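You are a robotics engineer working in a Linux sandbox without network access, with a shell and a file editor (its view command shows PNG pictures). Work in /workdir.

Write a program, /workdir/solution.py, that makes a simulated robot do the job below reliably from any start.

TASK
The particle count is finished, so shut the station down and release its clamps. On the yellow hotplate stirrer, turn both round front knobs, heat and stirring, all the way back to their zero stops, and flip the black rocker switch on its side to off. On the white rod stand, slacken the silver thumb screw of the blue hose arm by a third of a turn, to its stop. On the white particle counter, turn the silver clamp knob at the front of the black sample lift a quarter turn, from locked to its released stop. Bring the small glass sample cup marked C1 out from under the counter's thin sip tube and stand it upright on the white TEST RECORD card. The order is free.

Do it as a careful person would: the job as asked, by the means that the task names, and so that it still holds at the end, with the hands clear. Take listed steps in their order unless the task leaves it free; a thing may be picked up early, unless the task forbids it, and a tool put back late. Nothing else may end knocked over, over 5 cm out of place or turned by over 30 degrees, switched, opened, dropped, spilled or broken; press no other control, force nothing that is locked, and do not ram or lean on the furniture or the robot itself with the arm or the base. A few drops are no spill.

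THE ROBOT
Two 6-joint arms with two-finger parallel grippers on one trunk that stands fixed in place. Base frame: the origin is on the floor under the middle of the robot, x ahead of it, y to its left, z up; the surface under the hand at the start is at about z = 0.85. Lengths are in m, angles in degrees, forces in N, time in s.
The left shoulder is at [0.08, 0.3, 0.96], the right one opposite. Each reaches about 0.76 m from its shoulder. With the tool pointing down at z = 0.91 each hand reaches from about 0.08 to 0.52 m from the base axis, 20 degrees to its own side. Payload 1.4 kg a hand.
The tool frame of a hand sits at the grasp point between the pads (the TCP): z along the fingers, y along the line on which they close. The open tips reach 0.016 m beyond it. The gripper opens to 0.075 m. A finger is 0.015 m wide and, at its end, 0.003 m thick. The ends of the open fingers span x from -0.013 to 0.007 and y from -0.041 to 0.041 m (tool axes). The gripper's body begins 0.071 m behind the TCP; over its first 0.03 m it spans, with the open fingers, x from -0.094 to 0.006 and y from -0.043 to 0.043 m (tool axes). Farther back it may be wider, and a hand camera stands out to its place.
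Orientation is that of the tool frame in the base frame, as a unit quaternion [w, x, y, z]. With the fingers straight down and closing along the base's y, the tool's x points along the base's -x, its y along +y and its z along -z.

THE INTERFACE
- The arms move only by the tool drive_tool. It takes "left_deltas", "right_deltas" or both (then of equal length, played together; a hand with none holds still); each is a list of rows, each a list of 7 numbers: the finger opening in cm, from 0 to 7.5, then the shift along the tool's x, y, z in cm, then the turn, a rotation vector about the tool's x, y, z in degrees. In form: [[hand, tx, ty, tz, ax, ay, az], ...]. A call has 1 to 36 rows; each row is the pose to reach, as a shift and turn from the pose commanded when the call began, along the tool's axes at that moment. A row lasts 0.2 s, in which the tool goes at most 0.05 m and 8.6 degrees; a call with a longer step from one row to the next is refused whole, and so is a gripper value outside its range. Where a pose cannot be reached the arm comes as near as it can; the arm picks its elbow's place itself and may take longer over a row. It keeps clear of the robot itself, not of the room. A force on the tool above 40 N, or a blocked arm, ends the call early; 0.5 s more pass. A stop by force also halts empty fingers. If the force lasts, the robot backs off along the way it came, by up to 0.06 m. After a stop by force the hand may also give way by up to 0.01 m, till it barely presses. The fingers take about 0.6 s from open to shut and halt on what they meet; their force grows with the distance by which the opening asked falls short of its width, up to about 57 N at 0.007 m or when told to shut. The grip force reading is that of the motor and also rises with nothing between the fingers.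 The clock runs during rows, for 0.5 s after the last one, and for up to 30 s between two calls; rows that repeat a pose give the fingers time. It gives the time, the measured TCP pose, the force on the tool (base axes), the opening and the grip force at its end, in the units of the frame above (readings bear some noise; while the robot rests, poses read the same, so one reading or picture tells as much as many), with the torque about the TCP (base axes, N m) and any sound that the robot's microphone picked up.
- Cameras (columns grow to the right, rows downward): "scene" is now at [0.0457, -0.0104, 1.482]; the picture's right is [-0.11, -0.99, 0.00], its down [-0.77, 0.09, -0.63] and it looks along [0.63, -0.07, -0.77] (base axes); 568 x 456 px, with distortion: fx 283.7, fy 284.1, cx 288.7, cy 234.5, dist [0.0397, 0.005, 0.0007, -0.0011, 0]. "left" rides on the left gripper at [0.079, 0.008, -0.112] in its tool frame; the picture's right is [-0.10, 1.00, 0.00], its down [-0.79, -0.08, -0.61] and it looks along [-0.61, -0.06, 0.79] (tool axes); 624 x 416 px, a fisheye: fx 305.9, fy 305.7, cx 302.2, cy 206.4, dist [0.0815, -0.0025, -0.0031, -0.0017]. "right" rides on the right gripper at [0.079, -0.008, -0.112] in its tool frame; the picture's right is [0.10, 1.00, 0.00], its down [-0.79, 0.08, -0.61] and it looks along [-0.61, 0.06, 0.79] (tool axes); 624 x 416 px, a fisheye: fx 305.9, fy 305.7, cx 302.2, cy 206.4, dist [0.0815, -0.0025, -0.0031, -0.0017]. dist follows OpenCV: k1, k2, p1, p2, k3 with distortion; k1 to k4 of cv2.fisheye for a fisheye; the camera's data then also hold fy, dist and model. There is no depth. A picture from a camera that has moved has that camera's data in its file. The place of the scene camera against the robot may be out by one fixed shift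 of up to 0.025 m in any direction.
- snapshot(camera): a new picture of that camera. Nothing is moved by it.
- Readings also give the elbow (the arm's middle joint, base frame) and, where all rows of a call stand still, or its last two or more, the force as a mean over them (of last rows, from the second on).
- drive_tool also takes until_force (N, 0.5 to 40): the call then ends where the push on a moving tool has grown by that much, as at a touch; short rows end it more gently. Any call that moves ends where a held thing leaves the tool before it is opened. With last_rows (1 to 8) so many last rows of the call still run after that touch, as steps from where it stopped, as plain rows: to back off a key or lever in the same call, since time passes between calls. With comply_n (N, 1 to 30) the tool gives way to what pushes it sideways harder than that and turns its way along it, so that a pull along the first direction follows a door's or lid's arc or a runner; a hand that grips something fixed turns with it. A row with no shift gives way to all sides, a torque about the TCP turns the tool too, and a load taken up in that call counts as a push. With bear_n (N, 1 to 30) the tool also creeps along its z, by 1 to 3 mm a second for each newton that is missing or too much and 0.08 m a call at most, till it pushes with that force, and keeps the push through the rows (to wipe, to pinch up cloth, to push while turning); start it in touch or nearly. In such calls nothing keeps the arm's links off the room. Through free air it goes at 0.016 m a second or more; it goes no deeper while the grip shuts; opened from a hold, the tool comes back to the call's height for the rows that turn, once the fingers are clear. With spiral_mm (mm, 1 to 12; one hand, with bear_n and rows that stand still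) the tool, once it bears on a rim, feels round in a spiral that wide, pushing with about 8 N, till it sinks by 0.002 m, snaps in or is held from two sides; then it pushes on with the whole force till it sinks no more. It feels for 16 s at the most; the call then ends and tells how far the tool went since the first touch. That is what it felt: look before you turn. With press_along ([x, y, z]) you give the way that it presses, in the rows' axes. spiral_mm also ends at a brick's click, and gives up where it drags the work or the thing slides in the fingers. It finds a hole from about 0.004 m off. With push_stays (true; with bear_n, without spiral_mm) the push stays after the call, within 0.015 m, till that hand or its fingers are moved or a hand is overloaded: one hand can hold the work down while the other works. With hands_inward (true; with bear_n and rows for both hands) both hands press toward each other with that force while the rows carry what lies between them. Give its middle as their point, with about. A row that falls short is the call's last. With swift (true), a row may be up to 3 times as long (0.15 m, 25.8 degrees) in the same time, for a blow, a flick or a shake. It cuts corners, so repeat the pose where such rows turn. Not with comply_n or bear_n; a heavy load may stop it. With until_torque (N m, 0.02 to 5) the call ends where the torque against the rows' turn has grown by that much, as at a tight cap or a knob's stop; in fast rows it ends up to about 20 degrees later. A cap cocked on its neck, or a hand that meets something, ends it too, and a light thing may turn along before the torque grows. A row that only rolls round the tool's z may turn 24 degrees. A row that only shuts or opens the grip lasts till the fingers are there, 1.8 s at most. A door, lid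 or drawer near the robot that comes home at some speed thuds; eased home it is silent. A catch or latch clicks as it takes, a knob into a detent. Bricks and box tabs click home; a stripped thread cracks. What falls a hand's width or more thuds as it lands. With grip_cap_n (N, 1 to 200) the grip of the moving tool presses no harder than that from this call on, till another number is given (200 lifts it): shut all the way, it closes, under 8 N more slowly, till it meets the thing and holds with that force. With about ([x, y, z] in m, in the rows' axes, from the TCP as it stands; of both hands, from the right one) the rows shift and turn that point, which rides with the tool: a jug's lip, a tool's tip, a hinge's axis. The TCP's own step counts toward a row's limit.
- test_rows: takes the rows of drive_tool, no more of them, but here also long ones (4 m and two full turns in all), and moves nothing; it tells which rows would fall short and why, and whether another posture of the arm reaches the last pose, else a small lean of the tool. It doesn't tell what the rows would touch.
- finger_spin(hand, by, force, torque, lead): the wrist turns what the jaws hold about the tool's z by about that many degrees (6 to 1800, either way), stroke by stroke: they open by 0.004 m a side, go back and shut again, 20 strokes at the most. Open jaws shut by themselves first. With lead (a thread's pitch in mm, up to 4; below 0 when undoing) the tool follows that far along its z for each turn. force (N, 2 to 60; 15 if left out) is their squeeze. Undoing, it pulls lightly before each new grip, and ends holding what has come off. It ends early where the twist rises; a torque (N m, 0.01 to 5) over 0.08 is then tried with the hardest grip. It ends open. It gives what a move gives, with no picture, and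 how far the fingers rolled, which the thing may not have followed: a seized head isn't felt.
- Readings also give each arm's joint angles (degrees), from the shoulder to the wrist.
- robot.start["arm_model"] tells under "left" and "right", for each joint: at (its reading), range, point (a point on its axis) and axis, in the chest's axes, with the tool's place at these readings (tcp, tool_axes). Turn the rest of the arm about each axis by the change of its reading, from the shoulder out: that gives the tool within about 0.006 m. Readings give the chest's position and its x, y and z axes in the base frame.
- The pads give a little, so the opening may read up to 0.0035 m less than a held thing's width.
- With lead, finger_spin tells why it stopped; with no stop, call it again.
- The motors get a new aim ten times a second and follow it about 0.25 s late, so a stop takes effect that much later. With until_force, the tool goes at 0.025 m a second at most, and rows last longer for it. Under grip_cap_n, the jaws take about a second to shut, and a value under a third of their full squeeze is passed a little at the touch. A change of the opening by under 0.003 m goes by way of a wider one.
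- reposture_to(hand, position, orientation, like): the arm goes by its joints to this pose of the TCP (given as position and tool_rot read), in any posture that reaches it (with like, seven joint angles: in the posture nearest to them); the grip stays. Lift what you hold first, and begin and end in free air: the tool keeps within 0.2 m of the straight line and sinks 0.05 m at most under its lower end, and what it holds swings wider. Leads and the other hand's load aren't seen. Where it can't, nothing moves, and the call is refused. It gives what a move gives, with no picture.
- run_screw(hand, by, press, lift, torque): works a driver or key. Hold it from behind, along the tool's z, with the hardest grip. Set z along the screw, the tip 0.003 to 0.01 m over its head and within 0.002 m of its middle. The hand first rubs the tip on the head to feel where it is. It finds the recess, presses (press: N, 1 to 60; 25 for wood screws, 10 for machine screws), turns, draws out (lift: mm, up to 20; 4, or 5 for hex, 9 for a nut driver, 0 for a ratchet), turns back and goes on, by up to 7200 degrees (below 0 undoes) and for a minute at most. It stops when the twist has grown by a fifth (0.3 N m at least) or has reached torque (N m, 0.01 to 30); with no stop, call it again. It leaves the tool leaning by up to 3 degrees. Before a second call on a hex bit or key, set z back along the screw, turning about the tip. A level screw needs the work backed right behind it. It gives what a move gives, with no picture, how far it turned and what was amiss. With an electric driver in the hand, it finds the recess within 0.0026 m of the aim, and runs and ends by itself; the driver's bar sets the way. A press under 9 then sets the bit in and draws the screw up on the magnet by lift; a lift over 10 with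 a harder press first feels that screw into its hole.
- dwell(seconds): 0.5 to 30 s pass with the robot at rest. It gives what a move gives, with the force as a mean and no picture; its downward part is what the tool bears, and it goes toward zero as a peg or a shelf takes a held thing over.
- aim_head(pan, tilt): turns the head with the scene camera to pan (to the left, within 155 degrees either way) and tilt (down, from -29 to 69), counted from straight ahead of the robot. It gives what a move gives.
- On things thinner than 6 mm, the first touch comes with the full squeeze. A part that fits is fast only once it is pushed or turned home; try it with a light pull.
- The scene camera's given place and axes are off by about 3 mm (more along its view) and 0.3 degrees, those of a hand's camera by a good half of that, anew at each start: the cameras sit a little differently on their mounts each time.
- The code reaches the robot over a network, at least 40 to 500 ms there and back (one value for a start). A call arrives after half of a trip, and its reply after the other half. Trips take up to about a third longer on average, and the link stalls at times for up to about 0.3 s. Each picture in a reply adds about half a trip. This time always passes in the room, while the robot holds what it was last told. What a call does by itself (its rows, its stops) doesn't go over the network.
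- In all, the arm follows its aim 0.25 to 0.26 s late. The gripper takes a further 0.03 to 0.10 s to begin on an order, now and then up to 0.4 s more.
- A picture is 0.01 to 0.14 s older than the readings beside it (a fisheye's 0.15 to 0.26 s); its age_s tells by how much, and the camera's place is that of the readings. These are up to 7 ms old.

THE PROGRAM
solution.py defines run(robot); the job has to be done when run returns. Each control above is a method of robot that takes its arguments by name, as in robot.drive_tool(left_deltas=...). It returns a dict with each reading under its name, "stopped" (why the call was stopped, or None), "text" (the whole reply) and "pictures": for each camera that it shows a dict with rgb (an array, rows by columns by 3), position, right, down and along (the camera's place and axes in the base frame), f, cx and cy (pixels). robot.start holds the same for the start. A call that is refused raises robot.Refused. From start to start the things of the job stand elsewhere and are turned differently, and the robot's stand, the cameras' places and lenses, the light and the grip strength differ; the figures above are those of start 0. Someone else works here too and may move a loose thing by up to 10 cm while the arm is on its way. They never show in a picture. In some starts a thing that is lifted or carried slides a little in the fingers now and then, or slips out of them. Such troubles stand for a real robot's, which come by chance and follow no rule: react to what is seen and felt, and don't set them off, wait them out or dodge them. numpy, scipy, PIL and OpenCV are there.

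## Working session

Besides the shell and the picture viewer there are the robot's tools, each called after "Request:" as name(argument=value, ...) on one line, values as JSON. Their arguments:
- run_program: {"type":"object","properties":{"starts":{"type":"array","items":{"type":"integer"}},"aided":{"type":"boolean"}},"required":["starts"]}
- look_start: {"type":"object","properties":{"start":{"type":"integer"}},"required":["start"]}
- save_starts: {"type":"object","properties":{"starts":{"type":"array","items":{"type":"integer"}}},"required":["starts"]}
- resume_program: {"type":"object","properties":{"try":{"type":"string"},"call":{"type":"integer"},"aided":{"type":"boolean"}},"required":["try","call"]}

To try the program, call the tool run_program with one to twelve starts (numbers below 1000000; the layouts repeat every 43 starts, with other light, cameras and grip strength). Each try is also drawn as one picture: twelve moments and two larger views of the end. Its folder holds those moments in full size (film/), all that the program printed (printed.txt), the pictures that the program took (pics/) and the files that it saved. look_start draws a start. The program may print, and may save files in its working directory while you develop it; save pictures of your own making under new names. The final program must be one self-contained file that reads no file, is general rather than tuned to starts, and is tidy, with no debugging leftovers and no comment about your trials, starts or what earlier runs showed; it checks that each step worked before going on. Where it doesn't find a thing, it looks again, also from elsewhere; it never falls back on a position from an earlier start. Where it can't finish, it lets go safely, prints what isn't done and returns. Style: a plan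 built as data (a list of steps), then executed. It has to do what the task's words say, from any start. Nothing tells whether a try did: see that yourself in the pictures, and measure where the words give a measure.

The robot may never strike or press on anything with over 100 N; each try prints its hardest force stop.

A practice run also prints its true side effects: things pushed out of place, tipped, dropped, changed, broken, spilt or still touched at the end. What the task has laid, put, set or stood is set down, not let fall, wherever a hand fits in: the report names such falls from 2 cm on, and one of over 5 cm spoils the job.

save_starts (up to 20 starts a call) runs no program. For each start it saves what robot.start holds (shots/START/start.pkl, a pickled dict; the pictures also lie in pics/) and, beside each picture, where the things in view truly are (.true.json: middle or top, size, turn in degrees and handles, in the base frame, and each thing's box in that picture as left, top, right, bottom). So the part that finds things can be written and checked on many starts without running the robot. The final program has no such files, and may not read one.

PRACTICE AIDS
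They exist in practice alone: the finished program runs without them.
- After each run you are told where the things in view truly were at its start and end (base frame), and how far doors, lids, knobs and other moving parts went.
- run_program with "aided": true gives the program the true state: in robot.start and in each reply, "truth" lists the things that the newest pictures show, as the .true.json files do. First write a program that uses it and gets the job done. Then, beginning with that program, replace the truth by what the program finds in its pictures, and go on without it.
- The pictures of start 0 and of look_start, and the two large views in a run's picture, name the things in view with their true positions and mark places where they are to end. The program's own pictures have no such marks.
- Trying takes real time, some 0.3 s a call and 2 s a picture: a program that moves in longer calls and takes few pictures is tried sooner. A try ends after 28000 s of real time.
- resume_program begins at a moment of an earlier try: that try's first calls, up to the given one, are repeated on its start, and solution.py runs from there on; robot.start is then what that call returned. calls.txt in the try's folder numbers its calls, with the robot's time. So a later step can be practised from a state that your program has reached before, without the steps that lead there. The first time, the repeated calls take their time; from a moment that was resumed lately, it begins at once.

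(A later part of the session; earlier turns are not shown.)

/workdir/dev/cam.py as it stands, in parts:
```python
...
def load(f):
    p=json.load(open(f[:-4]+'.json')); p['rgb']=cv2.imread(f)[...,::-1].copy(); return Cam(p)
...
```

```bash
cd /workdir && grep -v "settle>glide\|>travel" runs/010_start86/printed.txt | sed 's/  */ /g' | cut -c1-190
```

```text
 1 1.7 l survey>glide lag [-1.1 -0.1 -0.9] rot [0. 0.2 0. ] op 74.9 F [-1.1, 0.1, -2.7] M [0.01, -0.05, 0.01] z 0.9641
 2 3.4 r survey>glide lag [-0.5 -0.7 -1.3] rot [0. 0.6 0.1] op 74.8 F [0.5, 0.5, -1.5] M [-0.01, -0.05, 0.0] z 0.9637
 6 FIT scene hotplate ok 0.50 92 m2 0.8 step [ 8.8 4.9 5.2 0. -0.1 -2.3] n 17 1.6s
 6 FIT scene hotplate ok 0.49 92 m2 0.1 step [ 1.3 0.4 4. -0. -0.1 -0.7] n 1 0.4s
 6 FIT scene stand ok 0.62 130 m2 0.2 step [ 0.9 2.6 -1.5 0.1 0.1 -1. ] n 17 0.4s
 6 FIT scene stand ok 0.63 133 m2 0.2 step [ 1.3 0.1 -2.3 0.1 0.1 -0.3] n 1 0.2s
 6 FIT scene counter ok 0.56 194 m2 1.4 step [ 7.5 -4.6 -3.7 0.1 -0.1 -1.4] n 17 0.5s
 6 FIT scene counter ok 0.57 199 m2 1.9 step [ 0. 0.4 -4.8 -0.1 -0.2 -0.6] n 1 0.3s
 9 FIT left hotplate ok 0.55 106 m2 1.8 step [-13.3 0.2 -5. -1.8 2.3 2.3] n 1 1.5s
 9 RES pointer_angle 120.48741513796429 0.0s
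 9 RES plan_stroke left 135 lean 0 0.1s
 12 FIT left hotplate ok 0.50 86 m2 0.6 step [ 1.4 1. 0.2 -0. -0. 0.1] n 1 0.7s
 15 FIT left hotplate ok 0.30 48 m2 0.8 step [ 1.1 -0.1 0.7 -0.2 -0. 0.1] n 1 1.1s
 23 44.4 l zero_knob>turn_dial>squeeze lag [ 0.6 0.9 -1.9] rot [-0.2 0.3 0.1] op 32.6 F [-0.5, 0.1, 1.1] M [0.03, 0.08, 0.02] z 0.9110
STOPPED 24 stopped in row 27 (left hand): the torque grew by the amount asked; the commanded pose is now the measured one
 24 53.1 l zero_knob>turn_dial lag [0. 0. 0.] rot [ 0. -0. -0.] op 31.5 F [-3.5, 0.6, -1.6] M [-0.09, -0.01, -0.05] z 0.9127
 25 54.1 l zero_knob>turn_dial>let_go lag [ 0. -0.1 0. ] rot [ 0. 0. -0.] op 31.5 F [-2.7, 0.2, -0.5] M [-0.06, -0.06, -0.05] z 0.9127
 26 55.6 l zero_knob>turn_dial>let_go lag [-0.1 0.5 0.8] rot [-0.2 0.1 0. ] op 56.8 F [-4.6, 0.6, -1.6] M [-0.02, -0.03, 0.01] z 0.9135
 27 57.5 l zero_knob>turn_dial>let_go lag [ 0.4 0.4 -1.4] rot [0. 0.4 0.2] op 56.8 F [1.6, 0.0, -1.6] M [-0.02, -0.07, -0.04] z 0.9737
 27 RES turn_dial (np.float64(122.46853619622195), True) 2.3s
 30 FIT left hotplate ok 0.54 104 m2 0.5 step [-1.2 -0.2 -0.5 -0. 0.2 -0.1] n 1 0.7s
 30 RES pointer_angle 1.6747457698389496 0.0s
 33 FIT left hotplate ok 0.53 103 m2 0.3 step [-0.2 -0.6 -0.2 -0.1 0. -0.1] n 1 1.2s
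 33 RES pointer_angle 133.81390425011034 0.0s
 33 RES plan_stroke left 149 lean 0 0.2s
 36 FIT left hotplate ok 0.53 70 m2 0.4 step [ 0.9 0.4 0.6 0. -0.1 0. ] n 1 0.8s
 39 FIT left hotplate ok 0.33 42 m2 0.6 step [ 1. 0.3 0.2 -0.1 -0. 0. ] n 1 0.9s
 44 86.3 l zero_knob>turn_dial>squeeze lag [-0.9 1.5 -0.2] rot [0. 0.6 0.1] op 31.9 F [-1.5, 0.1, 0.2] M [0.01, -0.08, 0.03] z 0.9121
STOPPED 45 stopped in row 30 (left hand): the torque grew by the amount asked; the commanded pose is now the measured one
 45 94.9 l zero_knob>turn_dial lag [0. 0. 0.] rot [-0. -0. -0.] op 31.3 F [-3.4, 2.3, -0.4] M [-0.05, 0.01, -0.01] z 0.9141
 46 96.0 l zero_knob>turn_dial>let_go lag [ 0. -0.1 0.1] rot [ 0. 0. -0.] op 31.3 F [-2.1, 1.2, 0.1] M [-0.06, -0.05, -0.03] z 0.9142
 47 97.5 l zero_knob>turn_dial>let_go lag [-0. -0.1 0.1] rot [ 0.1 -0.1 0.1] op 56.6 F [-0.1, -0.2, 0.2] M [0.0, -0.02, 0.0] z 0.9143
 48 99.3 l zero_knob>turn_dial>let_go lag [ 0.7 -0.2 -1.6] rot [-0.5 0. -0. ] op 56.6 F [-0.3, -0.7, -1.5] M [-0.06, -0.03, -0.04] z 0.9744
 48 RES turn_dial (np.float64(137.0742537281947), True) 2.4s
 51 FIT left hotplate ok 0.54 104 m2 1.1 step [-0.4 1.6 -0.3 0.1 0.1 0.3] n 1 0.8s
 51 RES pointer_angle 5.343178208949382 0.0s
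 51 RES plan_stroke left 25 lean 0 0.1s
 54 FIT left hotplate ok 0.53 98 m2 0.8 step [-0.7 -0.8 -0.7 -0.1 -0. -0.1] n 1 0.9s
 57 FIT left hotplate ok 0.48 85 m2 2.4 step [-0.2 1.9 -0.5 0. -0.1 0.2] n 1 0.8s
 60 119.1 l zero_knob>turn_dial>squeeze lag [ 0.7 -1.6 -2.9] rot [ 0.6 -0. -0.1] op 32.9 F [-6.1, 1.5, 0.0] M [-0.05, -0.07, 0.0] z 0.9106
STOPPED 61 stopped in row 3 (left hand): the torque grew by the amount asked; the commanded pose is now the measured one
 61 120.3 l zero_knob>turn_dial lag [0. 0. 0.] rot [-0. -0. 0.] op 32.4 F [-3.5, 2.2, -1.9] M [-0.05, 0.08, 0.04] z 0.9109
 62 121.4 l zero_knob>turn_dial>let_go lag [ 0. -0.1 0.1] rot [ 0.1 -0. -0. ] op 32.4 F [-3.5, 0.9, -0.4] M [-0.05, -0.02, 0.0] z 0.9109
 63 122.9 l zero_knob>turn_dial>let_go lag [0.1 0.1 0.1] rot [ 0.1 -0. -0.1] op 56.3 F [-2.6, 1.2, -0.6] M [-0.02, -0.01, -0.01] z 0.9109
 64 124.8 l zero_knob>turn_dial>let_go lag [ 0.6 -0.5 -1.9] rot [0.2 0.4 0.3] op 56.3 F [0.8, -0.7, -2.5] M [-0.05, -0.01, -0.08] z 0.9713
 64 RES turn_dial (np.float64(4.926206308253213), True) 2.1s
 67 FIT left hotplate ok 0.54 105 m2 0.3 step [-0.1 0.6 -0. -0. 0.1 0.1] n 1 0.7s
 67 RES pointer_angle 4.876587065444937 0.0s
 67 RES plan_press left [ 0.58 -0.69 -0.42] 0.1s
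 70 FIT left hotplate ok 0.42 71 m2 1.2 step [ 1.4 1.1 0.2 -0.2 0. 0.1] n 1 0.7s
 74 FIT left hotplate ok 0.54 32 m2 0.0 step [ 0. -0. 0.2 -0. -0. -0. ] n 1 1.1s
 79 147.3 l switch_off>press_switch>glide lag [ 2.4 12. -4.7] rot [-1.6 -0. -0.2] op 0.0 F [-3.0, 2.5, -0.7] M [-0.01, -0.11, -0.06] z 0.9039
 80 149.2 l switch_off>press_switch>glide lag [1.3 0.9 1.3] rot [-0.4 0. -0. ] op 0.0 F [-6.2, -1.5, 0.3] M [0.01, -0.03, 0.05] z 0.9098
 81 151.1 l switch_off>press_switch>glide lag [ 2. 0.9 -2.3] rot [-0.2 0.1 -0.1] op 0.0 F [5.8, 1.8, -0.2] M [0.04, 0.01, 0.07] z 0.9311
 84 FIT left hotplate ok 0.53 102 m2 0.3 step [-0.7 -0.4 -0.5 -0.1 0.2 -0. ] n 1 0.8s
 84 RES displays_lit False 0.0s
 84 RES plan_stroke left 135 lean 0 0.1s
 87 FIT left stand ok 0.65 142 m2 1.5 step [ 7.6 -1.6 -3. -0.3 0.3 0.2] n 1 0.7s
 87 RES plan_stroke left 135 lean 0 0.1s
 90 FIT left stand ok 0.50 89 m2 0.1 step [-0.2 -0.1 0.3 -0.1 -0. -0. ] n 1 0.6s
 93 FIT left stand ok 0.50 84 m2 5.3 step [ 1.7 3. 0.2 -0.1 -0.1 0.5] n 1 1.0s
 96 179.0 l slacken_screw>turn_dial>squeeze lag [ 0.6 -0.5 -1.4] rot [ 0.2 0.1 -0.1] op 24.4 F [-2.6, 2.0, 1.4] M [-0.01, -0.05, 0.0] z 1.1511
STOPPED 97 stopped in row 27 (left hand): the torque grew by the amount asked; the commanded pose is now the measured one
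 97 189.0 l slacken_screw>turn_dial lag [0. 0. 0.] rot [ 0. 0. -0.] op 24.4 F [-4.4, 3.0, 0.7] M [-0.04, 0.13, 0.03] z 1.1224
 98 190.1 l slacken_screw>turn_dial>lower_until_it_rests>glide lag [ 0.1 -0.1 3.6] rot [ 0.1 0. -0.1] op 24.4 F [0.5, -0.9, 0.3] M [0.07, -0.06, 0.02] z 1.1220
 99 191.2 l slacken_screw>turn_dial>lower_until_it_rests>glide lag [-0. -0.4 3.4] rot [ 0.1 0. -0.1] op 24.4 F [0.0, 0.4, 1.4] M [0.03, -0.05, -0.08] z 1.1178
100 192.3 l slacken_screw>turn_dial>lower_until_it_rests>glide lag [-0.1 -0.8 2.2] rot [ 0.1 0. -0.1] op 24.4 F [-0.4, 0.9, 0.7] M [0.04, -0.08, -0.07] z 1.1126
101 193.4 l slacken_screw>turn_dial>lower_until_it_rests>glide lag [-0.4 -0.6 1.7] rot [ 0.1 0. -0.1] op 24.4 F [0.4, 0.4, 1.6] M [0.04, -0.04, -0.03] z 1.1081
102 194.5 l slacken_screw>turn_dial>lower_until_it_rests>glide lag [-0.1 -0.2 2.1] rot [ 0.1 0. -0.1] op 24.4 F [0.8, 1.1, 2.0] M [0.15, -0.01, 0.02] z 1.1045
103 195.6 l slacken_screw>turn_dial>lower_until_it_rests>glide lag [-0. -0.2 3.5] rot [ 0.1 -0.1 -0.1] op 24.4 F [0.1, -0.3, 1.2] M [0.1, 0.09, -0.12] z 1.1019
104 196.7 l slacken_screw>turn_dial>lower_until_it_rests>glide lag [ 0. -0.1 5.7] rot [ 0.4 -0.2 -0.3] op 24.4 F [0.4, -1.5, 1.0] M [0.11, 0.02, -0.08] z 1.1001
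105 197.8 l slacken_screw>turn_dial>lower_until_it_rests>glide lag [-0. -0.3 7.1] rot [ 0.5 -0.3 -0.4] op 24.4 F [0.7, 0.5, 2.2] M [0.1, 0.03, -0.08] z 1.0975
106 198.9 l slacken_screw>turn_dial>lower_until_it_rests>glide lag [ 0.3 -0.3 8.7] rot [ 0.5 -0.4 -0.5] op 24.4 F [-3.4, 2.5, -0.1] M [0.0, -0.17, -0.14] z 1.0951
107 200.0 l slacken_screw>turn_dial>lower_until_it_rests>glide lag [ 0.2 -0. 11.4] rot [ 0.5 -0.4 -0.5] op 24.4 F [-2.1, 1.5, 1.7] M [0.07, -0.15, -0.16] z 1.0938
108 201.3 l slacken_screw>turn_dial>let_go lag [0. 0.4 1.3] rot [-0.1 0. -0.1] op 24.4 F [-3.4, 2.0, 0.0] M [-0.08, -0.26, -0.09] z 1.0951
109 202.8 l slacken_screw>turn_dial>let_go lag [ 0.1 -0. 4.3] rot [-0. -0.3 -0.2] op 46.4 F [-1.2, 0.0, -2.1] M [-0.01, -0.05, -0.06] z 1.0981
110 204.7 l slacken_screw>turn_dial>let_go lag [1.4 0.3 1.6] rot [ 0.2 -0.3 -0.3] op 46.4 F [8.2, -5.6, 0.8] M [0.1, 0.13, -0.08] z 1.1031
110 RES turn_dial (np.float64(121.44654369659565), True) 3.1s
113 FIT left stand ok 0.63 134 m2 0.8 step [ -0.1 -1.4 -10.8 -0.1 0.1 -0.1] n 1 0.9s
117 FIT right counter ok 0.70 131 m2 1.7 step [-8.4 -8.8 -8. -1.3 2.5 1.7] n 1 0.7s
117 FIT right cup ok 0.82 111 m2 0.7 step [ -4.1 -12.9 -0.4 0.1 0.1 -0.2] n 27 0.5s
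117 FIT right cup ok 0.83 111 m2 0.1 step [-0.1 -0. -0.4 0.1 0.1 0. ] n 1 0.3s
120 FIT scene card ok 0.83 88 m2 0.3 step [-12.5 17.4 0.1 0. -0. -2.1] n 48 2.5s
120 FIT scene card ok 0.83 88 m2 0.0 step [-0.1 0. 0.2 -0. -0. -0. ] n 1 0.4s
123 FIT right card ok 0.73 162 m2 0.6 step [-3.5 -0.7 0.8 0.6 0.3 0.3] n 1 0.6s
123 FIT right card ok 0.73 162 m2 0.5 step [ 0. -0. 0.8 0.6 0.3 0. ] n 1 0.4s
123 RES cup_is_on_card False [-170.8 0.2 23.2] 0.0s
123 RES plan_haul right [ 0.75 -0.24 -0.62] op 0.075 card True cup in C [-0.011 0.107 0.024] 0.5s
126 FIT right cup ok 0.76 99 m2 1.0 step [ -4.4 -15.9 -0.4 0.1 0. -0.2] n 27 0.8s
126 FIT right cup ok 0.76 99 m2 0.1 step [ 0. -0. -0.4 0.2 0. -0. ] n 1 0.2s
129 FIT right cup ok 0.62 77 m2 0.9 step [ -3.6 -15.8 -0.5 0. 0.1 -0.1] n 27 1.2s
129 FIT right cup ok 0.62 77 m2 0.0 step [ 0. -0. -0.5 0. 0. 0. ] n 1 0.3s
132 251.3 r move_cup>haul_cup>squeeze lag [ 2.3 -0.1 2.1] rot [-0.6 -0.3 -0.1] op 55.1 F [-3.4, 0.5, 0.7] M [0.01, 0.04, -0.02] z 0.8984
141 FIT right card ok 0.53 117 m2 0.5 step [-2.5 1.6 0.5 0.3 0.1 -0.6] n 1 0.8s
141 FIT right card ok 0.54 117 m2 0.3 step [-0. 0. 0.5 0.3 0.1 0. ] n 1 0.5s
142 266.2 r move_cup>haul_cup>lower_until_it_rests>glide lag [-1.3 0. -2.4] rot [ 0.1 0.4 -0.4] op 55.1 F [0.1, 0.0, 1.3] M [-0.02, 0.03, -0.03] z 0.8846
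143 267.3 r move_cup>haul_cup>lower_until_it_rests>glide lag [-1.4 -0.1 -2.9] rot [ 0.1 0.4 -0.5] op 55.1 F [0.2, 0.9, 2.2] M [-0.01, 0.04, -0.02] z 0.8801
144 268.4 r move_cup>haul_cup>lower_until_it_rests>glide lag [-1.5 0.1 -2.9] rot [ 0.2 0.5 -0.4] op 55.1 F [0.5, 0.8, 1.4] M [-0.03, 0.08, 0.04] z 0.8761
145 269.5 r move_cup>haul_cup>lower_until_it_rests>glide lag [0.6 0.8 1. ] rot [-0.1 -0.1 0.1] op 55.1 F [-1.9, -1.3, 3.9] M [0.0, 0.19, 0.01] z 0.8760
146 270.6 r move_cup>haul_cup>lower_until_it_rests>glide lag [4.1 2.1 5.5] rot [-0.4 -1. 0.6] op 55.1 F [-1.8, 0.3, 4.2] M [0.04, 0.16, 0.05] z 0.8765
147 271.7 r move_cup>haul_cup>let_go lag [1.4 1.5 1.7] rot [-0.4 -0.5 -0. ] op 55.1 F [1.5, -0.9, -2.3] M [0.04, -0.01, 0.04] z 0.8782
148 273.2 r move_cup>haul_cup>let_go lag [1.6 1.3 1.9] rot [-0.5 -0.4 -0.1] op 74.8 F [0.8, 1.0, -2.4] M [0.01, -0.01, 0.0] z 0.8784
149 275.1 r move_cup>haul_cup>let_go lag [-1. -1. -1.6] rot [0.1 0.3 0.1] op 74.8 F [1.4, -0.4, -1.8] M [0.09, -0.07, 0.12] z 0.9177
152 FIT right cup ok 0.61 82 m2 0.1 step [-2. -1. -0.4 0. 0.1 -0. ] n 27 0.8s
152 FIT right cup ok 0.61 82 m2 0.0 step [ 0. 0. -0.5 0. 0.1 0. ] n 1 0.2s
155 FIT right card ok 0.53 117 m2 1.1 step [ 9.7 -0.1 -0.3 0.2 0. 0.4] n 1 0.4s
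155 FIT right card ok 0.53 118 m2 0.1 step [-0. -0. -0.3 0.2 0.1 0. ] n 1 0.2s
155 RES cup_is_on_card True [1.9 1.5 2.2] 0.0s
155 RES plan_stroke right 105 lean 34 0.3s
158 FIT right counter ok 0.64 150 m2 7.0 step [-2.2 -4.9 -4.7 -0.6 0.2 -0.3] n 1 0.7s
162 FIT right counter ok 0.64 145 m2 1.5 step [ 0.2 -1.5 0.1 -0.2 0.1 -0.2] n 1 0.8s
167 305.8 r release_clamp>turn_dial>squeeze lag [ 1.5 -0.2 3.6] rot [-0.5 -0.2 -0.4] op 42.7 F [-1.9, 0.5, 1.4] M [-0.03, -0.04, -0.06] z 0.9040
STOPPED 168 stopped in row 19 (right hand): the torque grew by the amount asked; the commanded pose is now the measured one
168 311.9 r release_clamp>turn_dial lag [0. 0. 0.] rot [ 0. -0. -0.] op 42.7 F [-2.0, 1.4, -0.3] M [-0.04, -0.12, -0.15] z 0.9061
169 313.0 r release_clamp>turn_dial>let_go lag [-0.1 -0.4 -0. ] rot [ 0.2 0.1 -0.1] op 42.7 F [-1.5, 0.3, -0.1] M [-0.03, -0.23, -0.08] z 0.9061
170 314.5 r release_clamp>turn_dial>let_go lag [-0. -0.4 0.2] rot [ 0.2 0. -0.5] op 61.9 F [-0.2, -0.3, -0.4] M [0.0, 0.0, 0.06] z 0.9063
171 316.5 r release_clamp>turn_dial>let_go lag [0.9 1. 1.5] rot [-0.1 -0.5 -0.1] op 61.9 F [3.5, -1.8, -1.7] M [-0.03, -0.09, 0.11] z 0.9443
171 RES turn_dial (np.float64(88.1621081954311), True) 2.1s
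174 FIT right counter ok 0.77 143 m2 0.3 step [-0.4 -0.6 0.2 0. 0.1 -0.2] n 1 0.9s
174 RES star_angle 87.66598052762448 0.0s
177 FIT right cup ok 0.61 82 m2 0.4 step [-0.6 1.2 -1.6 0.1 0.2 0. ] n 27 0.8s
177 FIT right cup ok 0.61 82 m2 0.3 step [ 0.3 0. -1.8 -0. 0.1 0. ] n 1 0.3s
180 FIT right card ok 0.54 120 m2 0.1 step [0.1 0.2 0.3 0.1 0.1 0. ] n 1 0.6s
180 FIT right card ok 0.54 120 m2 0.1 step [-0. -0. 0.4 0.1 0.1 0. ] n 1 0.3s
180 RES cup_is_on_card True [2.6 1.3 0.4] 0.0s
ARM left [-1.5 -1.6 1.4 0. -0.1 -0.2 -0.3 -0.2 0.7 -2.4 -1.9 2.5]
ARM right [ 1. 2.2 0.1 -0.1 -0.5 0.1 0.2 -0.4 1. -2.7 0.6 2.6]
 
```

View /workdir/runs/010_start86/film.png

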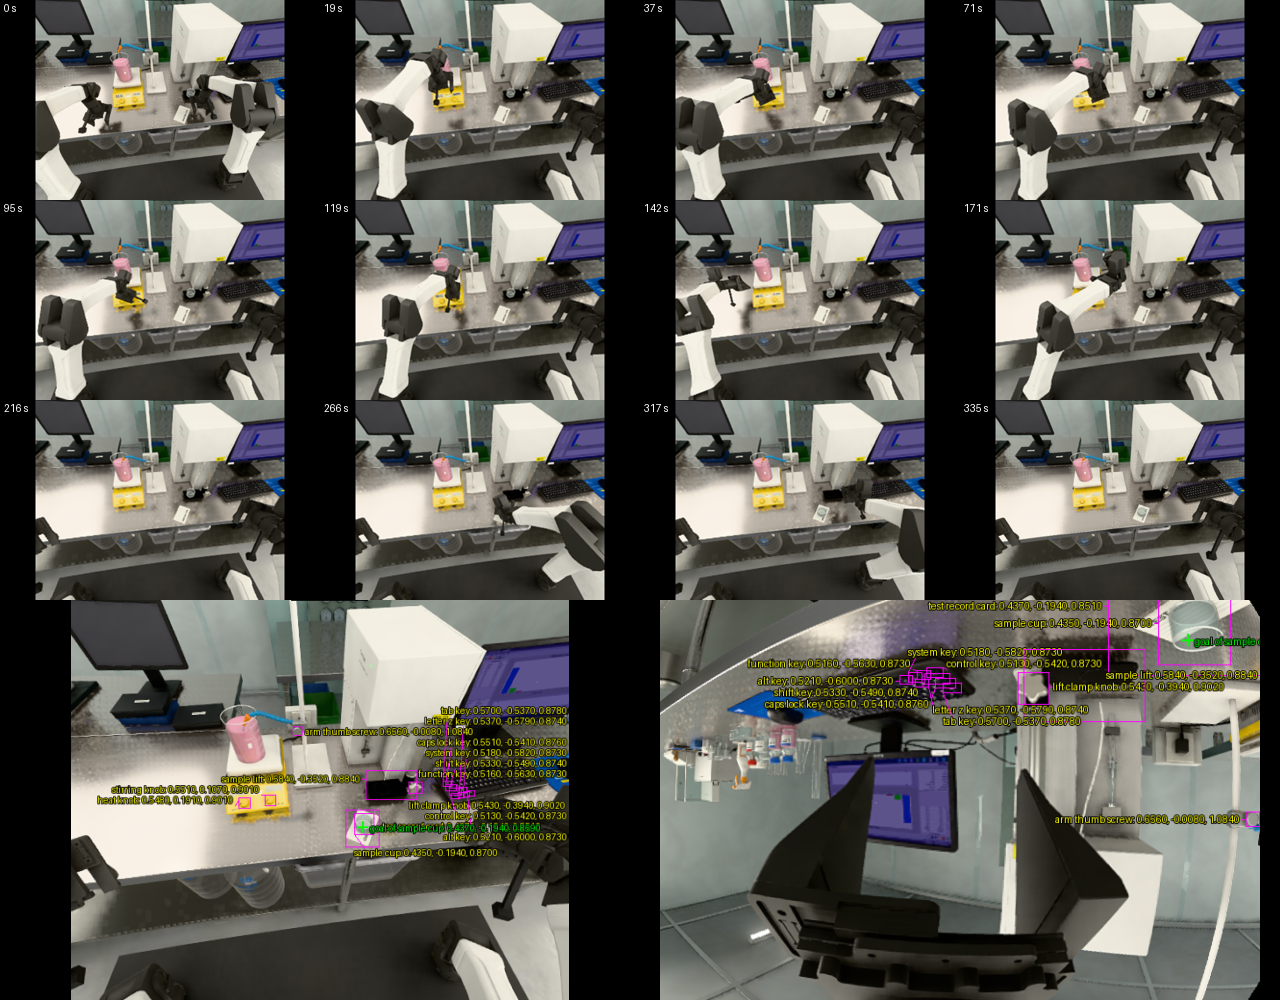

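```bash
cd /workdir && python - <<'E'
import pickle,numpy as np
for r in ('008_start0','009_start10','009_start29','009_start34','010_start86'):
    L=pickle.load(open(f'runs/{r}/log.pkl','rb'))
    for name in ('heat knob','stirring knob','arm thumb screw','lift clamp knob'):
        seq=[]
        for e in L:
            if 'out' in e:
                for t in e['out'].get('truth') or []:
                    if t['name']==name and (not seq or seq[-1][1]!=t['now']): seq.append((e['n'],t['now']))
        print(r,name,[s[1] for s in seq])
L=pickle.load(open(f'runs/010_start86/log.pkl','rb'))
for e in L:
    if e['n'] in (24,97,168) and 'out' in e: print(e['out']['text'][:900]); print()
E
```

```text
008_start0 heat knob [120.0, 119.5, 105.7, 90.8, 76.1, 61.4, 46.3, 31.9, 17.0, 2.2, -0.0, 0.1]
008_start0 stirring knob [135.0, 134.6, 120.3, 105.2, 90.2, 75.1, 60.1, 45.0, 30.1, 14.8, -0.0, 0.1]
008_start0 arm thumb screw [0.0, 1.6, -0.0]
008_start0 lift clamp knob [0.0, 1.1, 15.0, 30.0, 44.9, 59.5, 74.6, 89.7, 90.0]
009_start10 heat knob [120.0, 105.6, 90.8, 76.0, 60.9, 46.5, 31.8, 17.3, 2.6, -0.0, 0.3, 1.8]
009_start10 stirring knob [135.0, 135.6, 122.6, 108.0, 93.3, 79.0, 65.1, 51.0, 35.8, 20.6, 5.5, 0.0, 0.1]
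009_start10 arm thumb screw [0.0, 14.4, 29.0, 44.1, 59.5, 59.7, 59.9, 59.8, 73.9, 88.7, 103.6, 118.6, 120.0, 119.7, 119.8, 120.0, 119.8]
009_start10 lift clamp knob [0.0, 14.3, 29.1, 44.2, 59.3, 74.3, 89.7, 90.0, 89.7]
009_start29 heat knob [120.0, 105.2, 90.1, 74.9, 59.8, 45.1, 29.9, 15.1, 0.1, -0.0]
009_start29 stirring knob [135.0, 134.9, 120.2, 105.2, 89.9, 75.2, 60.2, 45.1, 30.2, 15.0, 0.2, -0.0]
009_start29 arm thumb screw [0.0, 14.2, 29.5, 44.4, 59.2, 59.1, 73.2, 88.2, 103.4, 118.6, 120.0, 119.7, 119.8, 120.0]
009_start29 lift clamp knob [0.0, 1.9, 2.0, 2.1, 8.5, 14.0, 16.7, 16.8, 40.4, 42.4, 43.4, 44.7, 49.6]
009_start34 heat knob [120.0, 119.3, 104.7, 89.7, 74.9, 59.9, 45.4, 30.6, 15.7, 1.0, -0.0]
009_start34 stirring knob [135.0, 134.3, 120.1, 105.6, 90.7, 75.8, 60.7, 46.2, 31.3, 17.0, 2.3, 2.2]
009_start34 arm thumb screw [0.0, 0.2, 15.1, 30.0, 45.2, 60.2, 60.3, 75.0, 90.0, 105.2, 119.9, 120.0, 119.8, 120.0, 119.9]
009_start34 lift clamp knob [0.0, 1.4, 15.9, 30.8, 45.6, 61.0, 76.2, 90.0, 89.7, 89.9]
010_start86 heat knob [120.0, 120.1, 2.6]
010_start86 stirring knob [135.0, 135.1, 3.5, 3.6, 3.5]
010_start86 arm thumb screw [0.0, 116.1, 116.2, 116.1, 116.3, 116.5, 116.7, 116.8, 116.9, 116.8, 116.7]
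010_start86 lift clamp knob [0.0, 1.3, 87.7]
time: 53.1
left_position: [0.5423, 0.1933, 0.9105]
left_tool_rot: [0.198, -0.471, 0.853, -0.108]
left_wrist_force: [-3.5, 0.6, -1.6]
left_ft_torque: [-0.09, -0.01, -0.05]
left_opening: 0.0315
left_grasp_force: 16.9
left_joint angles: [9.2, 31.1, 0.0, 83.9, 39.2, 94.2, 66.0]
left_elbow: [0.2144, 0.2756, 1.1883]
right_position: [0.248, -0.3892, 1.0496]
right_tool_rot: [0.416, 0.202, 0.882, -0.092]
right_wrist_force: [0.8, 0.9, -0.3]
right_ft_torque: [-0.03, -0.03, -0.01]
right_opening: 0.0748
right_grasp_force: 0.1
right_joint angles: [-25.4, -49.0, 0.0, 128.5, 50.0, 89.9, 0.3]
right_elbow: [-0.1004, -0.2232, 1.135]
left joints allow a turn about the tool's z of: [190.0, -50.0]
chest position: [0.0001, 0.0001, 0.96]
chest axes: [[1.0, 0.0, -0.0001], [0.0, 1.0, 0.0], [0.0001, 0.0, 1.0]]
head pan, tilt: [-6.9, 51.2]
stopped in row 27 (left hand): the torque grew by the amount asked; the comm

time: 189.0
left_position: [0.6539, -0.0084, 1.1133]
left_tool_rot: [0.586, -0.359, 0.648, -0.328]
left_wrist_force: [-4.4, 3.0, 0.7]
left_ft_torque: [-0.04, 0.13, 0.03]
left_opening: 0.0244
left_grasp_force: 28.1
left_joint angles: [32.1, 38.1, 0.0, 67.2, -8.8, 121.7, 61.7]
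left_elbow: [0.2158, 0.2023, 1.1678]
right_position: [0.2476, -0.3896, 1.0493]
right_tool_rot: [0.416, 0.203, 0.882, -0.092]
right_wrist_force: [0.6, 0.3, 0.5]
right_ft_torque: [-0.02, 0.05, -0.01]
right_opening: 0.0748
right_grasp_force: 0.0
right_joint angles: [-25.6, -49.1, 0.0, 128.7, 50.0, 89.9, 0.3]
right_elbow: [-0.1012, -0.2217, 1.1333]
left joints allow a turn about the tool's z of: [180.0, -50.0]
chest position: [0.0002, 0.0001, 0.96]
chest axes: [[1.0, 0.0, -0.0002], [0.0, 1.0, 0.0], [0.0002, 0.0, 1.0]]
head pan, tilt: [-6.9, 51.2]
stopped in row 27 (left hand): the torque grew by the amount asked; the com

time: 311.9
left_position: [0.2502, 0.3895, 1.0501]
left_tool_rot: [0.415, -0.196, 0.884, 0.092]
left_wrist_force: [0.0, -0.3, 0.2]
left_ft_torque: [-0.02, -0.01, 0.0]
left_opening: 0.0748
left_grasp_force: 0.1
left_joint angles: [-25.2, -48.3, 0.0, 128.2, 49.8, 89.9, -0.1]
left_elbow: [-0.0995, 0.223, 1.1339]
right_position: [0.542, -0.3923, 0.8988]
right_tool_rot: [0.449, -0.096, 0.877, -0.143]
right_wrist_force: [-2.0, 1.4, -0.3]
right_ft_torque: [-0.04, -0.12, -0.15]
right_opening: 0.0427
right_grasp_force: 19.1
right_joint angles: [-7.9, 19.1, 0.0, 119.3, -14.6, 93.0, -22.0]
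right_elbow: [0.1656, -0.3173, 1.2089]
right joints allow a turn about the tool's z of: [140.0, -90.0]
chest position: [-0.0, 0.0002, 0.96]
chest axes: [[1.0, 0.0, 0.0001], [0.0, 1.0, -0.0001], [-0.0001, 0.0001, 1.0]]
head pan, tilt: [-6.9, 51.2]
stopped in row 19 (right hand): the torque grew by the amount aske
```

```bash
cd /workdir && ls && wc -l src/*.py && cat dev/mk.sh && cat src/a_geom.py src/b_arm.py src/c_things.py
```

```text
dev
pics
runs
shots
solution.py
src
start0
view
   99 src/a_geom.py
  129 src/b_arm.py
   86 src/c_things.py
  290 src/d1_fit.py
  137 src/d2_models.py
  131 src/d3_belief.py
   69 src/d4_read.py
  173 src/e_hand.py
  213 src/f_plans.py
  128 src/g_cell.py
  259 src/h_steps.py
   43 src/z_run.py
 1757 total
cd /workdir; cat src/*.py > solution.py; python -m pyflakes solution.py 2>/dev/null; [ "$1" = clean ] || cat dev/spy.py >> solution.py; python -c "import solution"; rm -rf __pycache__; wc -l solution.py
"""Shut down the particle-count station.

The head camera finds the three devices, the cup and the card. Each thing is
then measured again with a hand camera, by fitting a model of its edges, just
before the hand works on it. Every step checks its own result.
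"""
from contextlib import suppress
from dataclasses import dataclass
from functools import cached_property
from itertools import product

import cv2
import numpy as np
from scipy.ndimage import map_coordinates
from scipy.spatial.transform import Rotation

# ---------------------------------------------------------------- geometry

X, Y, Z = np.eye(3)
SIDES = ("left", "right")
BENCH_Z = 0.85


class Trouble(Exception):
    """A step cannot go on as planned."""


def unit(v):
    v = np.asarray(v, float)
    return v / (np.linalg.norm(v, axis=-1, keepdims=True) + 1e-12)


def shift(*offset):
    """Transform for a shift, given as x, y, z or as one vector (or many)."""
    offset = np.asarray(offset if len(offset) == 3 else offset[0], float)
    T = np.tile(np.eye(4), offset.shape[:-1] + (1, 1))
    T[..., :3, 3] = offset
    return T


def turn(axis, degrees=1.0):
    """Transform(s) for a turn about an axis; turn(v) takes v as a rotation vector."""
    vector = np.asarray(degrees, float)[..., None] * np.asarray(axis, float)
    T = shift(np.zeros_like(vector))
    matrix = Rotation.from_rotvec(vector.reshape(-1, 3), degrees=True).as_matrix()
    T[..., :3, :3] = matrix.reshape(vector.shape + (3,))
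    return T


def inverse(T):
    return np.linalg.inv(T)


def rotvec(T):
    """Rotation vector of a transform, in degrees."""
    return Rotation.from_matrix(T[..., :3, :3]).as_rotvec(degrees=True)


def carry(T, points):
    """Points, given in frame T, in the frame that T is given in."""
    return np.asarray(points, float) @ np.swapaxes(T[..., :3, :3], -1, -2) + (
        T[..., None, :3, 3] if T.ndim > 2 else T[:3, 3])


def heading(T):
    return np.degrees(np.arctan2(T[1, 0], T[0, 0]))


def on_bench(x, y, yaw=0.0):
    return shift(x, y, BENCH_Z) @ turn(Z, yaw)


def aim(pitch, yaw=0.0, roll=0.0):
    """Tool orientation: fingers ahead, pitched down, yawed left, then rolled."""
    return turn(Z, yaw) @ turn(Y, 90 + np.asarray(pitch, float)) @ turn(Z, roll)


def drawn_back(T, distance):
    return T @ shift(0, 0, -distance)


def between(A, B, step, angle=5.5):
    """Poses along the straight way from A (left out) to B."""
    vector = rotvec(inverse(A) @ B)
    offset = B[:3, 3] - A[:3, 3]
    count = int(max(np.linalg.norm(offset) / step, np.linalg.norm(vector) / angle)) + 1
    parts = np.arange(1, count + 1) / count
    return shift(parts[:, None] * offset) @ A @ turn(vector, parts)


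def wrap(degrees, period=360.0):
    return (degrees + period / 2) % period - period / 2


def grid(*axes):
    """All combinations of the given values, one flat array for each axis."""
    return [a.ravel() for a in np.meshgrid(*axes, indexing="ij")]


# ---------------------------------------------------------------- arm model

UPPER_ARM, FOREARM, WRIST_LINK, FOREARM_BEND = 0.264, 0.2522, 0.074, 13.76
WRIST_TO_TCP = np.array([0.044, 0.0, 0.1657])
ARM_BASE = {"left": np.array([0.06, 0.3, 0.96]), "right": np.array([0.06, -0.3, 0.96])}
SHOULDER_OFFSET = 0.02
JOINT_LOW = np.array([-120.0, -60.0, 20.0, -85.0, -84.0, -115.0])
JOINT_HIGH = np.array([120.0, 110.0, 168.0, 85.0, 84.0, 115.0])
FULL_OPENING = 0.075
TIP_Z = 0.015
AMPLE_GAP = 0.07
# Sections of a finger in the tool frame: z, least x, greatest x, thickness.
FINGER = [(0.014, -0.007, 0.007, 0.0036), (0.007, -0.012, 0.007, 0.0045),
          (0.0, -0.017, 0.007, 0.0056), (-0.008, -0.023, 0.008, 0.007),
          (-0.017, -0.029, 0.009, 0.009), (-0.028, -0.038, 0.01, 0.0125),
          (-0.042, -0.052, 0.012, 0.017), (-0.057, -0.09, 0.016, 0.021)]


class Arm:
    """The geometry of one arm.

    `errors` tells how the real arm differs from what its motors report: shift and
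    tilt of its base, an offset for each joint, and shift and tilt of the hand.
    """

    def __init__(self, side, errors=np.zeros(18)):
        self.base = shift(ARM_BASE[side] + errors[:3]) @ turn(errors[3:6])
        self.offsets = np.array(errors[6:12])
        self.tip = shift(WRIST_TO_TCP + errors[12:15]) @ turn(errors[15:])

    def frames(self, q):
        """Frames of the upper arm's end, the forearm, the wrist and the tool for joint angles q."""
        q = np.asarray(q, float) + self.offsets
        shoulder = self.base @ turn(Z, q[..., 0]) @ shift(SHOULDER_OFFSET, 0, 0)
        elbow = shoulder @ turn(Y, q[..., 1]) @ shift(0, 0, UPPER_ARM)
        forearm = elbow @ turn(Y, q[..., 2] - FOREARM_BEND)
        wrist = forearm @ shift(0, 0, FOREARM) @ turn(Y, q[..., 3] + FOREARM_BEND) @ shift(0, 0, WRIST_LINK)
        return elbow, forearm, wrist, wrist @ turn(X, q[..., 4]) @ turn(Z, q[..., 5]) @ self.tip

    def tool(self, q):
        return self.frames(q)[-1]

    def joints(self, T):
        """Elbow-up joint angles for tool poses; a pose out of reach gets a straight elbow."""
        T = inverse(self.base) @ np.asarray(T) @ inverse(self.tip)
        wrist = T[..., :3, 3]
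        yaw = np.degrees(np.arctan2(wrist[..., 1], wrist[..., 0]))
        local = turn(Z, -yaw) @ T
        sway = np.degrees(np.arcsin(np.clip(-local[..., 1, 2], -1, 1)))
        pitch = wrap(np.degrees(np.arctan2(local[..., 0, 2], local[..., 2, 2])) - 120) + 120
        roll = np.degrees(np.arctan2(local[..., 1, 0], local[..., 1, 1]))
        out = (np.hypot(wrist[..., 0], wrist[..., 1]) - SHOULDER_OFFSET
               - WRIST_LINK * np.sin(np.radians(pitch)))
        up = wrist[..., 2] - WRIST_LINK * np.cos(np.radians(pitch))
        cosine = (out ** 2 + up ** 2 - UPPER_ARM ** 2 - FOREARM ** 2) / (2 * UPPER_ARM * FOREARM)
        bend = np.arccos(np.clip(cosine, -1, 1))
        shoulder = np.degrees(np.arctan2(out, up) - np.arctan2(
            FOREARM * np.sin(bend), UPPER_ARM + FOREARM * np.cos(bend)))
        elbow = np.degrees(bend) + FOREARM_BEND
        return np.stack([yaw, shoulder, elbow, pitch - shoulder - elbow, sway, roll], -1) - self.offsets

    def balls(self, q, opening):
        """Centres (postures, balls, 3) and radii of the balls that cover the whole arm."""
        elbow, forearm, wrist, tool = self.frames(np.reshape(q, (-1, 6)))
        hand = hand_balls(opening)
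        centres = [carry(tool, hand[:, :3]), carry(wrist, [(-0.055, 0, 0), (-0.04, 0, -0.055)]),
                   carry(forearm, [(-0.05 * np.sin(np.pi * min(t * 1.6, 1 - t / 2)), 0, t * FOREARM)
                                   for t in np.linspace(0, 1, 6)]),
                   carry(elbow, [(0, 0, -t * UPPER_ARM) for t in (0.25, 0.5, 0.75)])]
        return np.concatenate(centres, 1), np.r_[hand[:, 3], 0.047, 0.05, np.full(9, 0.055)]

    def clearance(self, q, opening, solids):
        """For each posture, the gap between the arm and the nearest solid, up to AMPLE_GAP."""
        centres, radii = self.balls(q, opening)
        middles = (centres.max(0) + centres.min(0)) / 2
        spreads = np.linalg.norm(centres - middles, axis=-1).max(0) + radii
        gaps = np.full(len(centres), AMPLE_GAP)
        for solid in solids:
            near = solid.distance(middles) - spreads < AMPLE_GAP
            if near.any():
                gaps = np.minimum(gaps, (solid.distance(centres[:, near]) - radii[near]).min(-1))
        return gaps


def joint_room(q):
    """Degrees to the nearest joint limit; below zero where the pose is out of range."""
    return np.minimum(q - JOINT_LOW, JOINT_HIGH - q).min(-1)


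def hand_balls(opening):
    """Balls (x, y, z, radius) that fill the hand, in the tool frame."""
    balls = [(x, sign * (opening / 2 + thickness / 2), z, thickness / 2)
             for z, back, front, thickness in FINGER for sign in (-1, 1)
             for x in np.linspace(back + thickness / 2, front - thickness / 2, 3)]
    balls += [(x, y, -0.08, 0.015) for x in (-0.081, -0.044, -0.007) for y in (-0.03, 0, 0.03)]
    balls += [(-0.044, 0, z, 0.036) for z in (-0.11, -0.14, -0.17)]
    balls += [(-0.082, 0, -0.11, 0.018), (0.01, 0, -0.12, 0.012), (0.045, 0, -0.12, 0.012),
              (0.087, 0, -0.122, 0.021)]
    return np.array(balls)


@dataclass
class Solid:
    """A box about the origin of its frame, widened in x and y by a radius."""
    name: str
    frame: np.ndarray
    half: np.ndarray
    radius: float = 0.0

    def placed(self, T):
        return Solid(self.name, T @ self.frame, self.half, self.radius)

    def distance(self, points):
        d = np.abs((points - self.frame[:3, 3]) @ self.frame[:3, :3]) - self.half
        flat = (np.hypot(np.maximum(d[..., 0], 0), np.maximum(d[..., 1], 0))
                + np.minimum(np.maximum(d[..., 0], d[..., 1]), 0) - self.radius)
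        return (np.hypot(np.maximum(flat, 0), np.maximum(d[..., 2], 0))
                + np.minimum(np.maximum(flat, d[..., 2]), 0))


def box(name, xs, ys, zs, radius=0.0, frame=np.eye(4)):
    low, high = np.array([xs, ys, zs], float).T
    return Solid(name, frame @ shift((low + high) / 2), (high - low) / 2, radius)


def post(name, x, y, zs, radius, frame=np.eye(4)):
    return box(name, (x, x), (y, y), zs, radius, frame)


# ---------------------------------------------------------------- the things
# Each thing has a frame on the bench, with x from its front to its back. The
# hotplate's lies between its knobs, the stand's under its thumb screw (and it
# sinks with the hose arm), the counter's under the column of the sample lift.

PANEL = shift(0, 0, 0.043) @ turn(Y, -27.3)
SWITCH_BUTTON = np.array([0.135, 0.107, 0.052])
CUP_RADIUS, CUP_HEIGHT = 0.0285, 0.036
CARD_HALF, CARD_THICKNESS = np.array([0.0635, 0.038]), 0.002
PLATFORM = box("platform", (-0.033, 0.021), (0.030, 0.140), (0, 0.024), 0.015)
PLATFORM_Z = 0.024
SCREW_Z, HOSE_ARM_DROP = 0.302, 0.068


@dataclass
class Dial:
    """A round control. Its frame lies where it is gripped, with z along its axis, inward."""
    name: str
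    device: str
    frame: np.ndarray
    width: float
    travel: float
    squeeze: float
    leans: tuple


KNOB_LEANS = (0, -10, 10, -20, 20, -30, -38)
HEAT_KNOB = Dial("heat knob", "hotplate", PANEL @ shift(0, 0.042, 0.012) @ turn(Y, 180),
                 width=0.0345, travel=270, squeeze=20, leans=KNOB_LEANS)
STIR_KNOB = Dial("stirring knob", "hotplate", PANEL @ shift(0, -0.042, 0.012) @ turn(Y, 180),
                 width=0.0345, travel=270, squeeze=20, leans=KNOB_LEANS)
THUMB_SCREW = Dial("thumb screw", "stand", shift(-0.015, 0, SCREW_Z) @ aim(0),
                   width=0.0247, travel=120, squeeze=28, leans=KNOB_LEANS)
CLAMP_KNOB = Dial("clamp knob", "counter", shift(-0.044, 0, 0.052) @ aim(0),
                  width=0.04, travel=90, squeeze=20, leans=(22, 26, 30, 34, 38, 44))

BENCH = box("bench", (-2, 2), (-2, 2), (0, BENCH_Z))
TRUNK = box("trunk", (-0.1, 0.06), (-0.1, 0.1), (0, 1.6), 0.04)
STAND_FOOT = box("foot", (-0.0375, 0.2075), (-0.115, 0.035), (0, 0.024))
SOLIDS = {
    "hotplate": [
        box("panel", (-0.032, 0.07), (-0.102, 0.102), (-0.02, 0), frame=PANEL),
        box("housing", (0.055, 0.33), (-0.102, 0.102), (0, 0.068)),
        box("plate", (0.1, 0.3), (-0.093, 0.093), (0, 0.1)),
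        post("beaker", 0.174, 0.009, (0.1, 0.26), 0.058),
        post("heat knob", 0, 0.042, (0, 0.018), 0.0172, PANEL),
        post("stirring knob", 0, -0.042, (0, 0.018), 0.0172, PANEL)],
    "stand": [
        post("rod", 0.011, -0.02, (0, 0.8), 0.007),
        box("boss", (0, 0.024), (-0.033, 0.015), (0.291, 0.319)),
        box("hose", (0.006, 0.03), (0.015, 0.16), (0.295, 0.35)),
        post("thumb screw", 0, 0, (-0.004, 0.004), 0.0124, THUMB_SCREW.frame)],
    "counter": [
        PLATFORM,
        post("column", 0.007, 0, (0, 0.3), 0.0186),
        box("head", (-0.015, 0.385), (-0.039, 0.196), (0.282, 0.445)),
        box("body", (0.1, 0.385), (-0.039, 0.196), (0, 0.3)),
        box("body", (0.04, 0.2), (-0.039, 0.086), (0, 0.3)),
        post("tube", -0.007, 0.1, (0.067, 0.13), 0.002),
        box("tube", (-0.005, 0.002), (0.075, 0.099), (0.13, 0.2), 0.002),
        box("tube", (-0.003, 0.005), (0.056, 0.08), (0.2, 0.3), 0.002),
        box("keyboard", (-0.15, 0.04), (-0.57, -0.104), (0, 0.037)),
        box("monitor", (0.08, 0.3), (-0.75, -0.19), (0, 0.45)),
        post("clamp knob", 0, 0, (-0.007, 0.007), 0.0205, CLAMP_KNOB.frame)],
    "cup": [post("cup", 0, 0, (0, CUP_HEIGHT), CUP_RADIUS)],
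    "card": [],
}


@dataclass
class Sight:
    """How to look at a thing: the fingers aim at `point` from `back` away, pitched down so far."""
    point: tuple
    pitch: float
    back: float


SIGHTS = {
    "hotplate": Sight((0.01, 0, 0.05), pitch=66, back=0.115),
    "stand": Sight((-0.015, 0.02, SCREW_Z), pitch=12, back=0.12),
    "counter": Sight((-0.035, 0.04, 0.05), pitch=45, back=0.11),
    "cup": Sight((0, 0, 0.03), pitch=52, back=0.12),
    "card": Sight((0, 0, 0), pitch=80, back=0.11),
}
```

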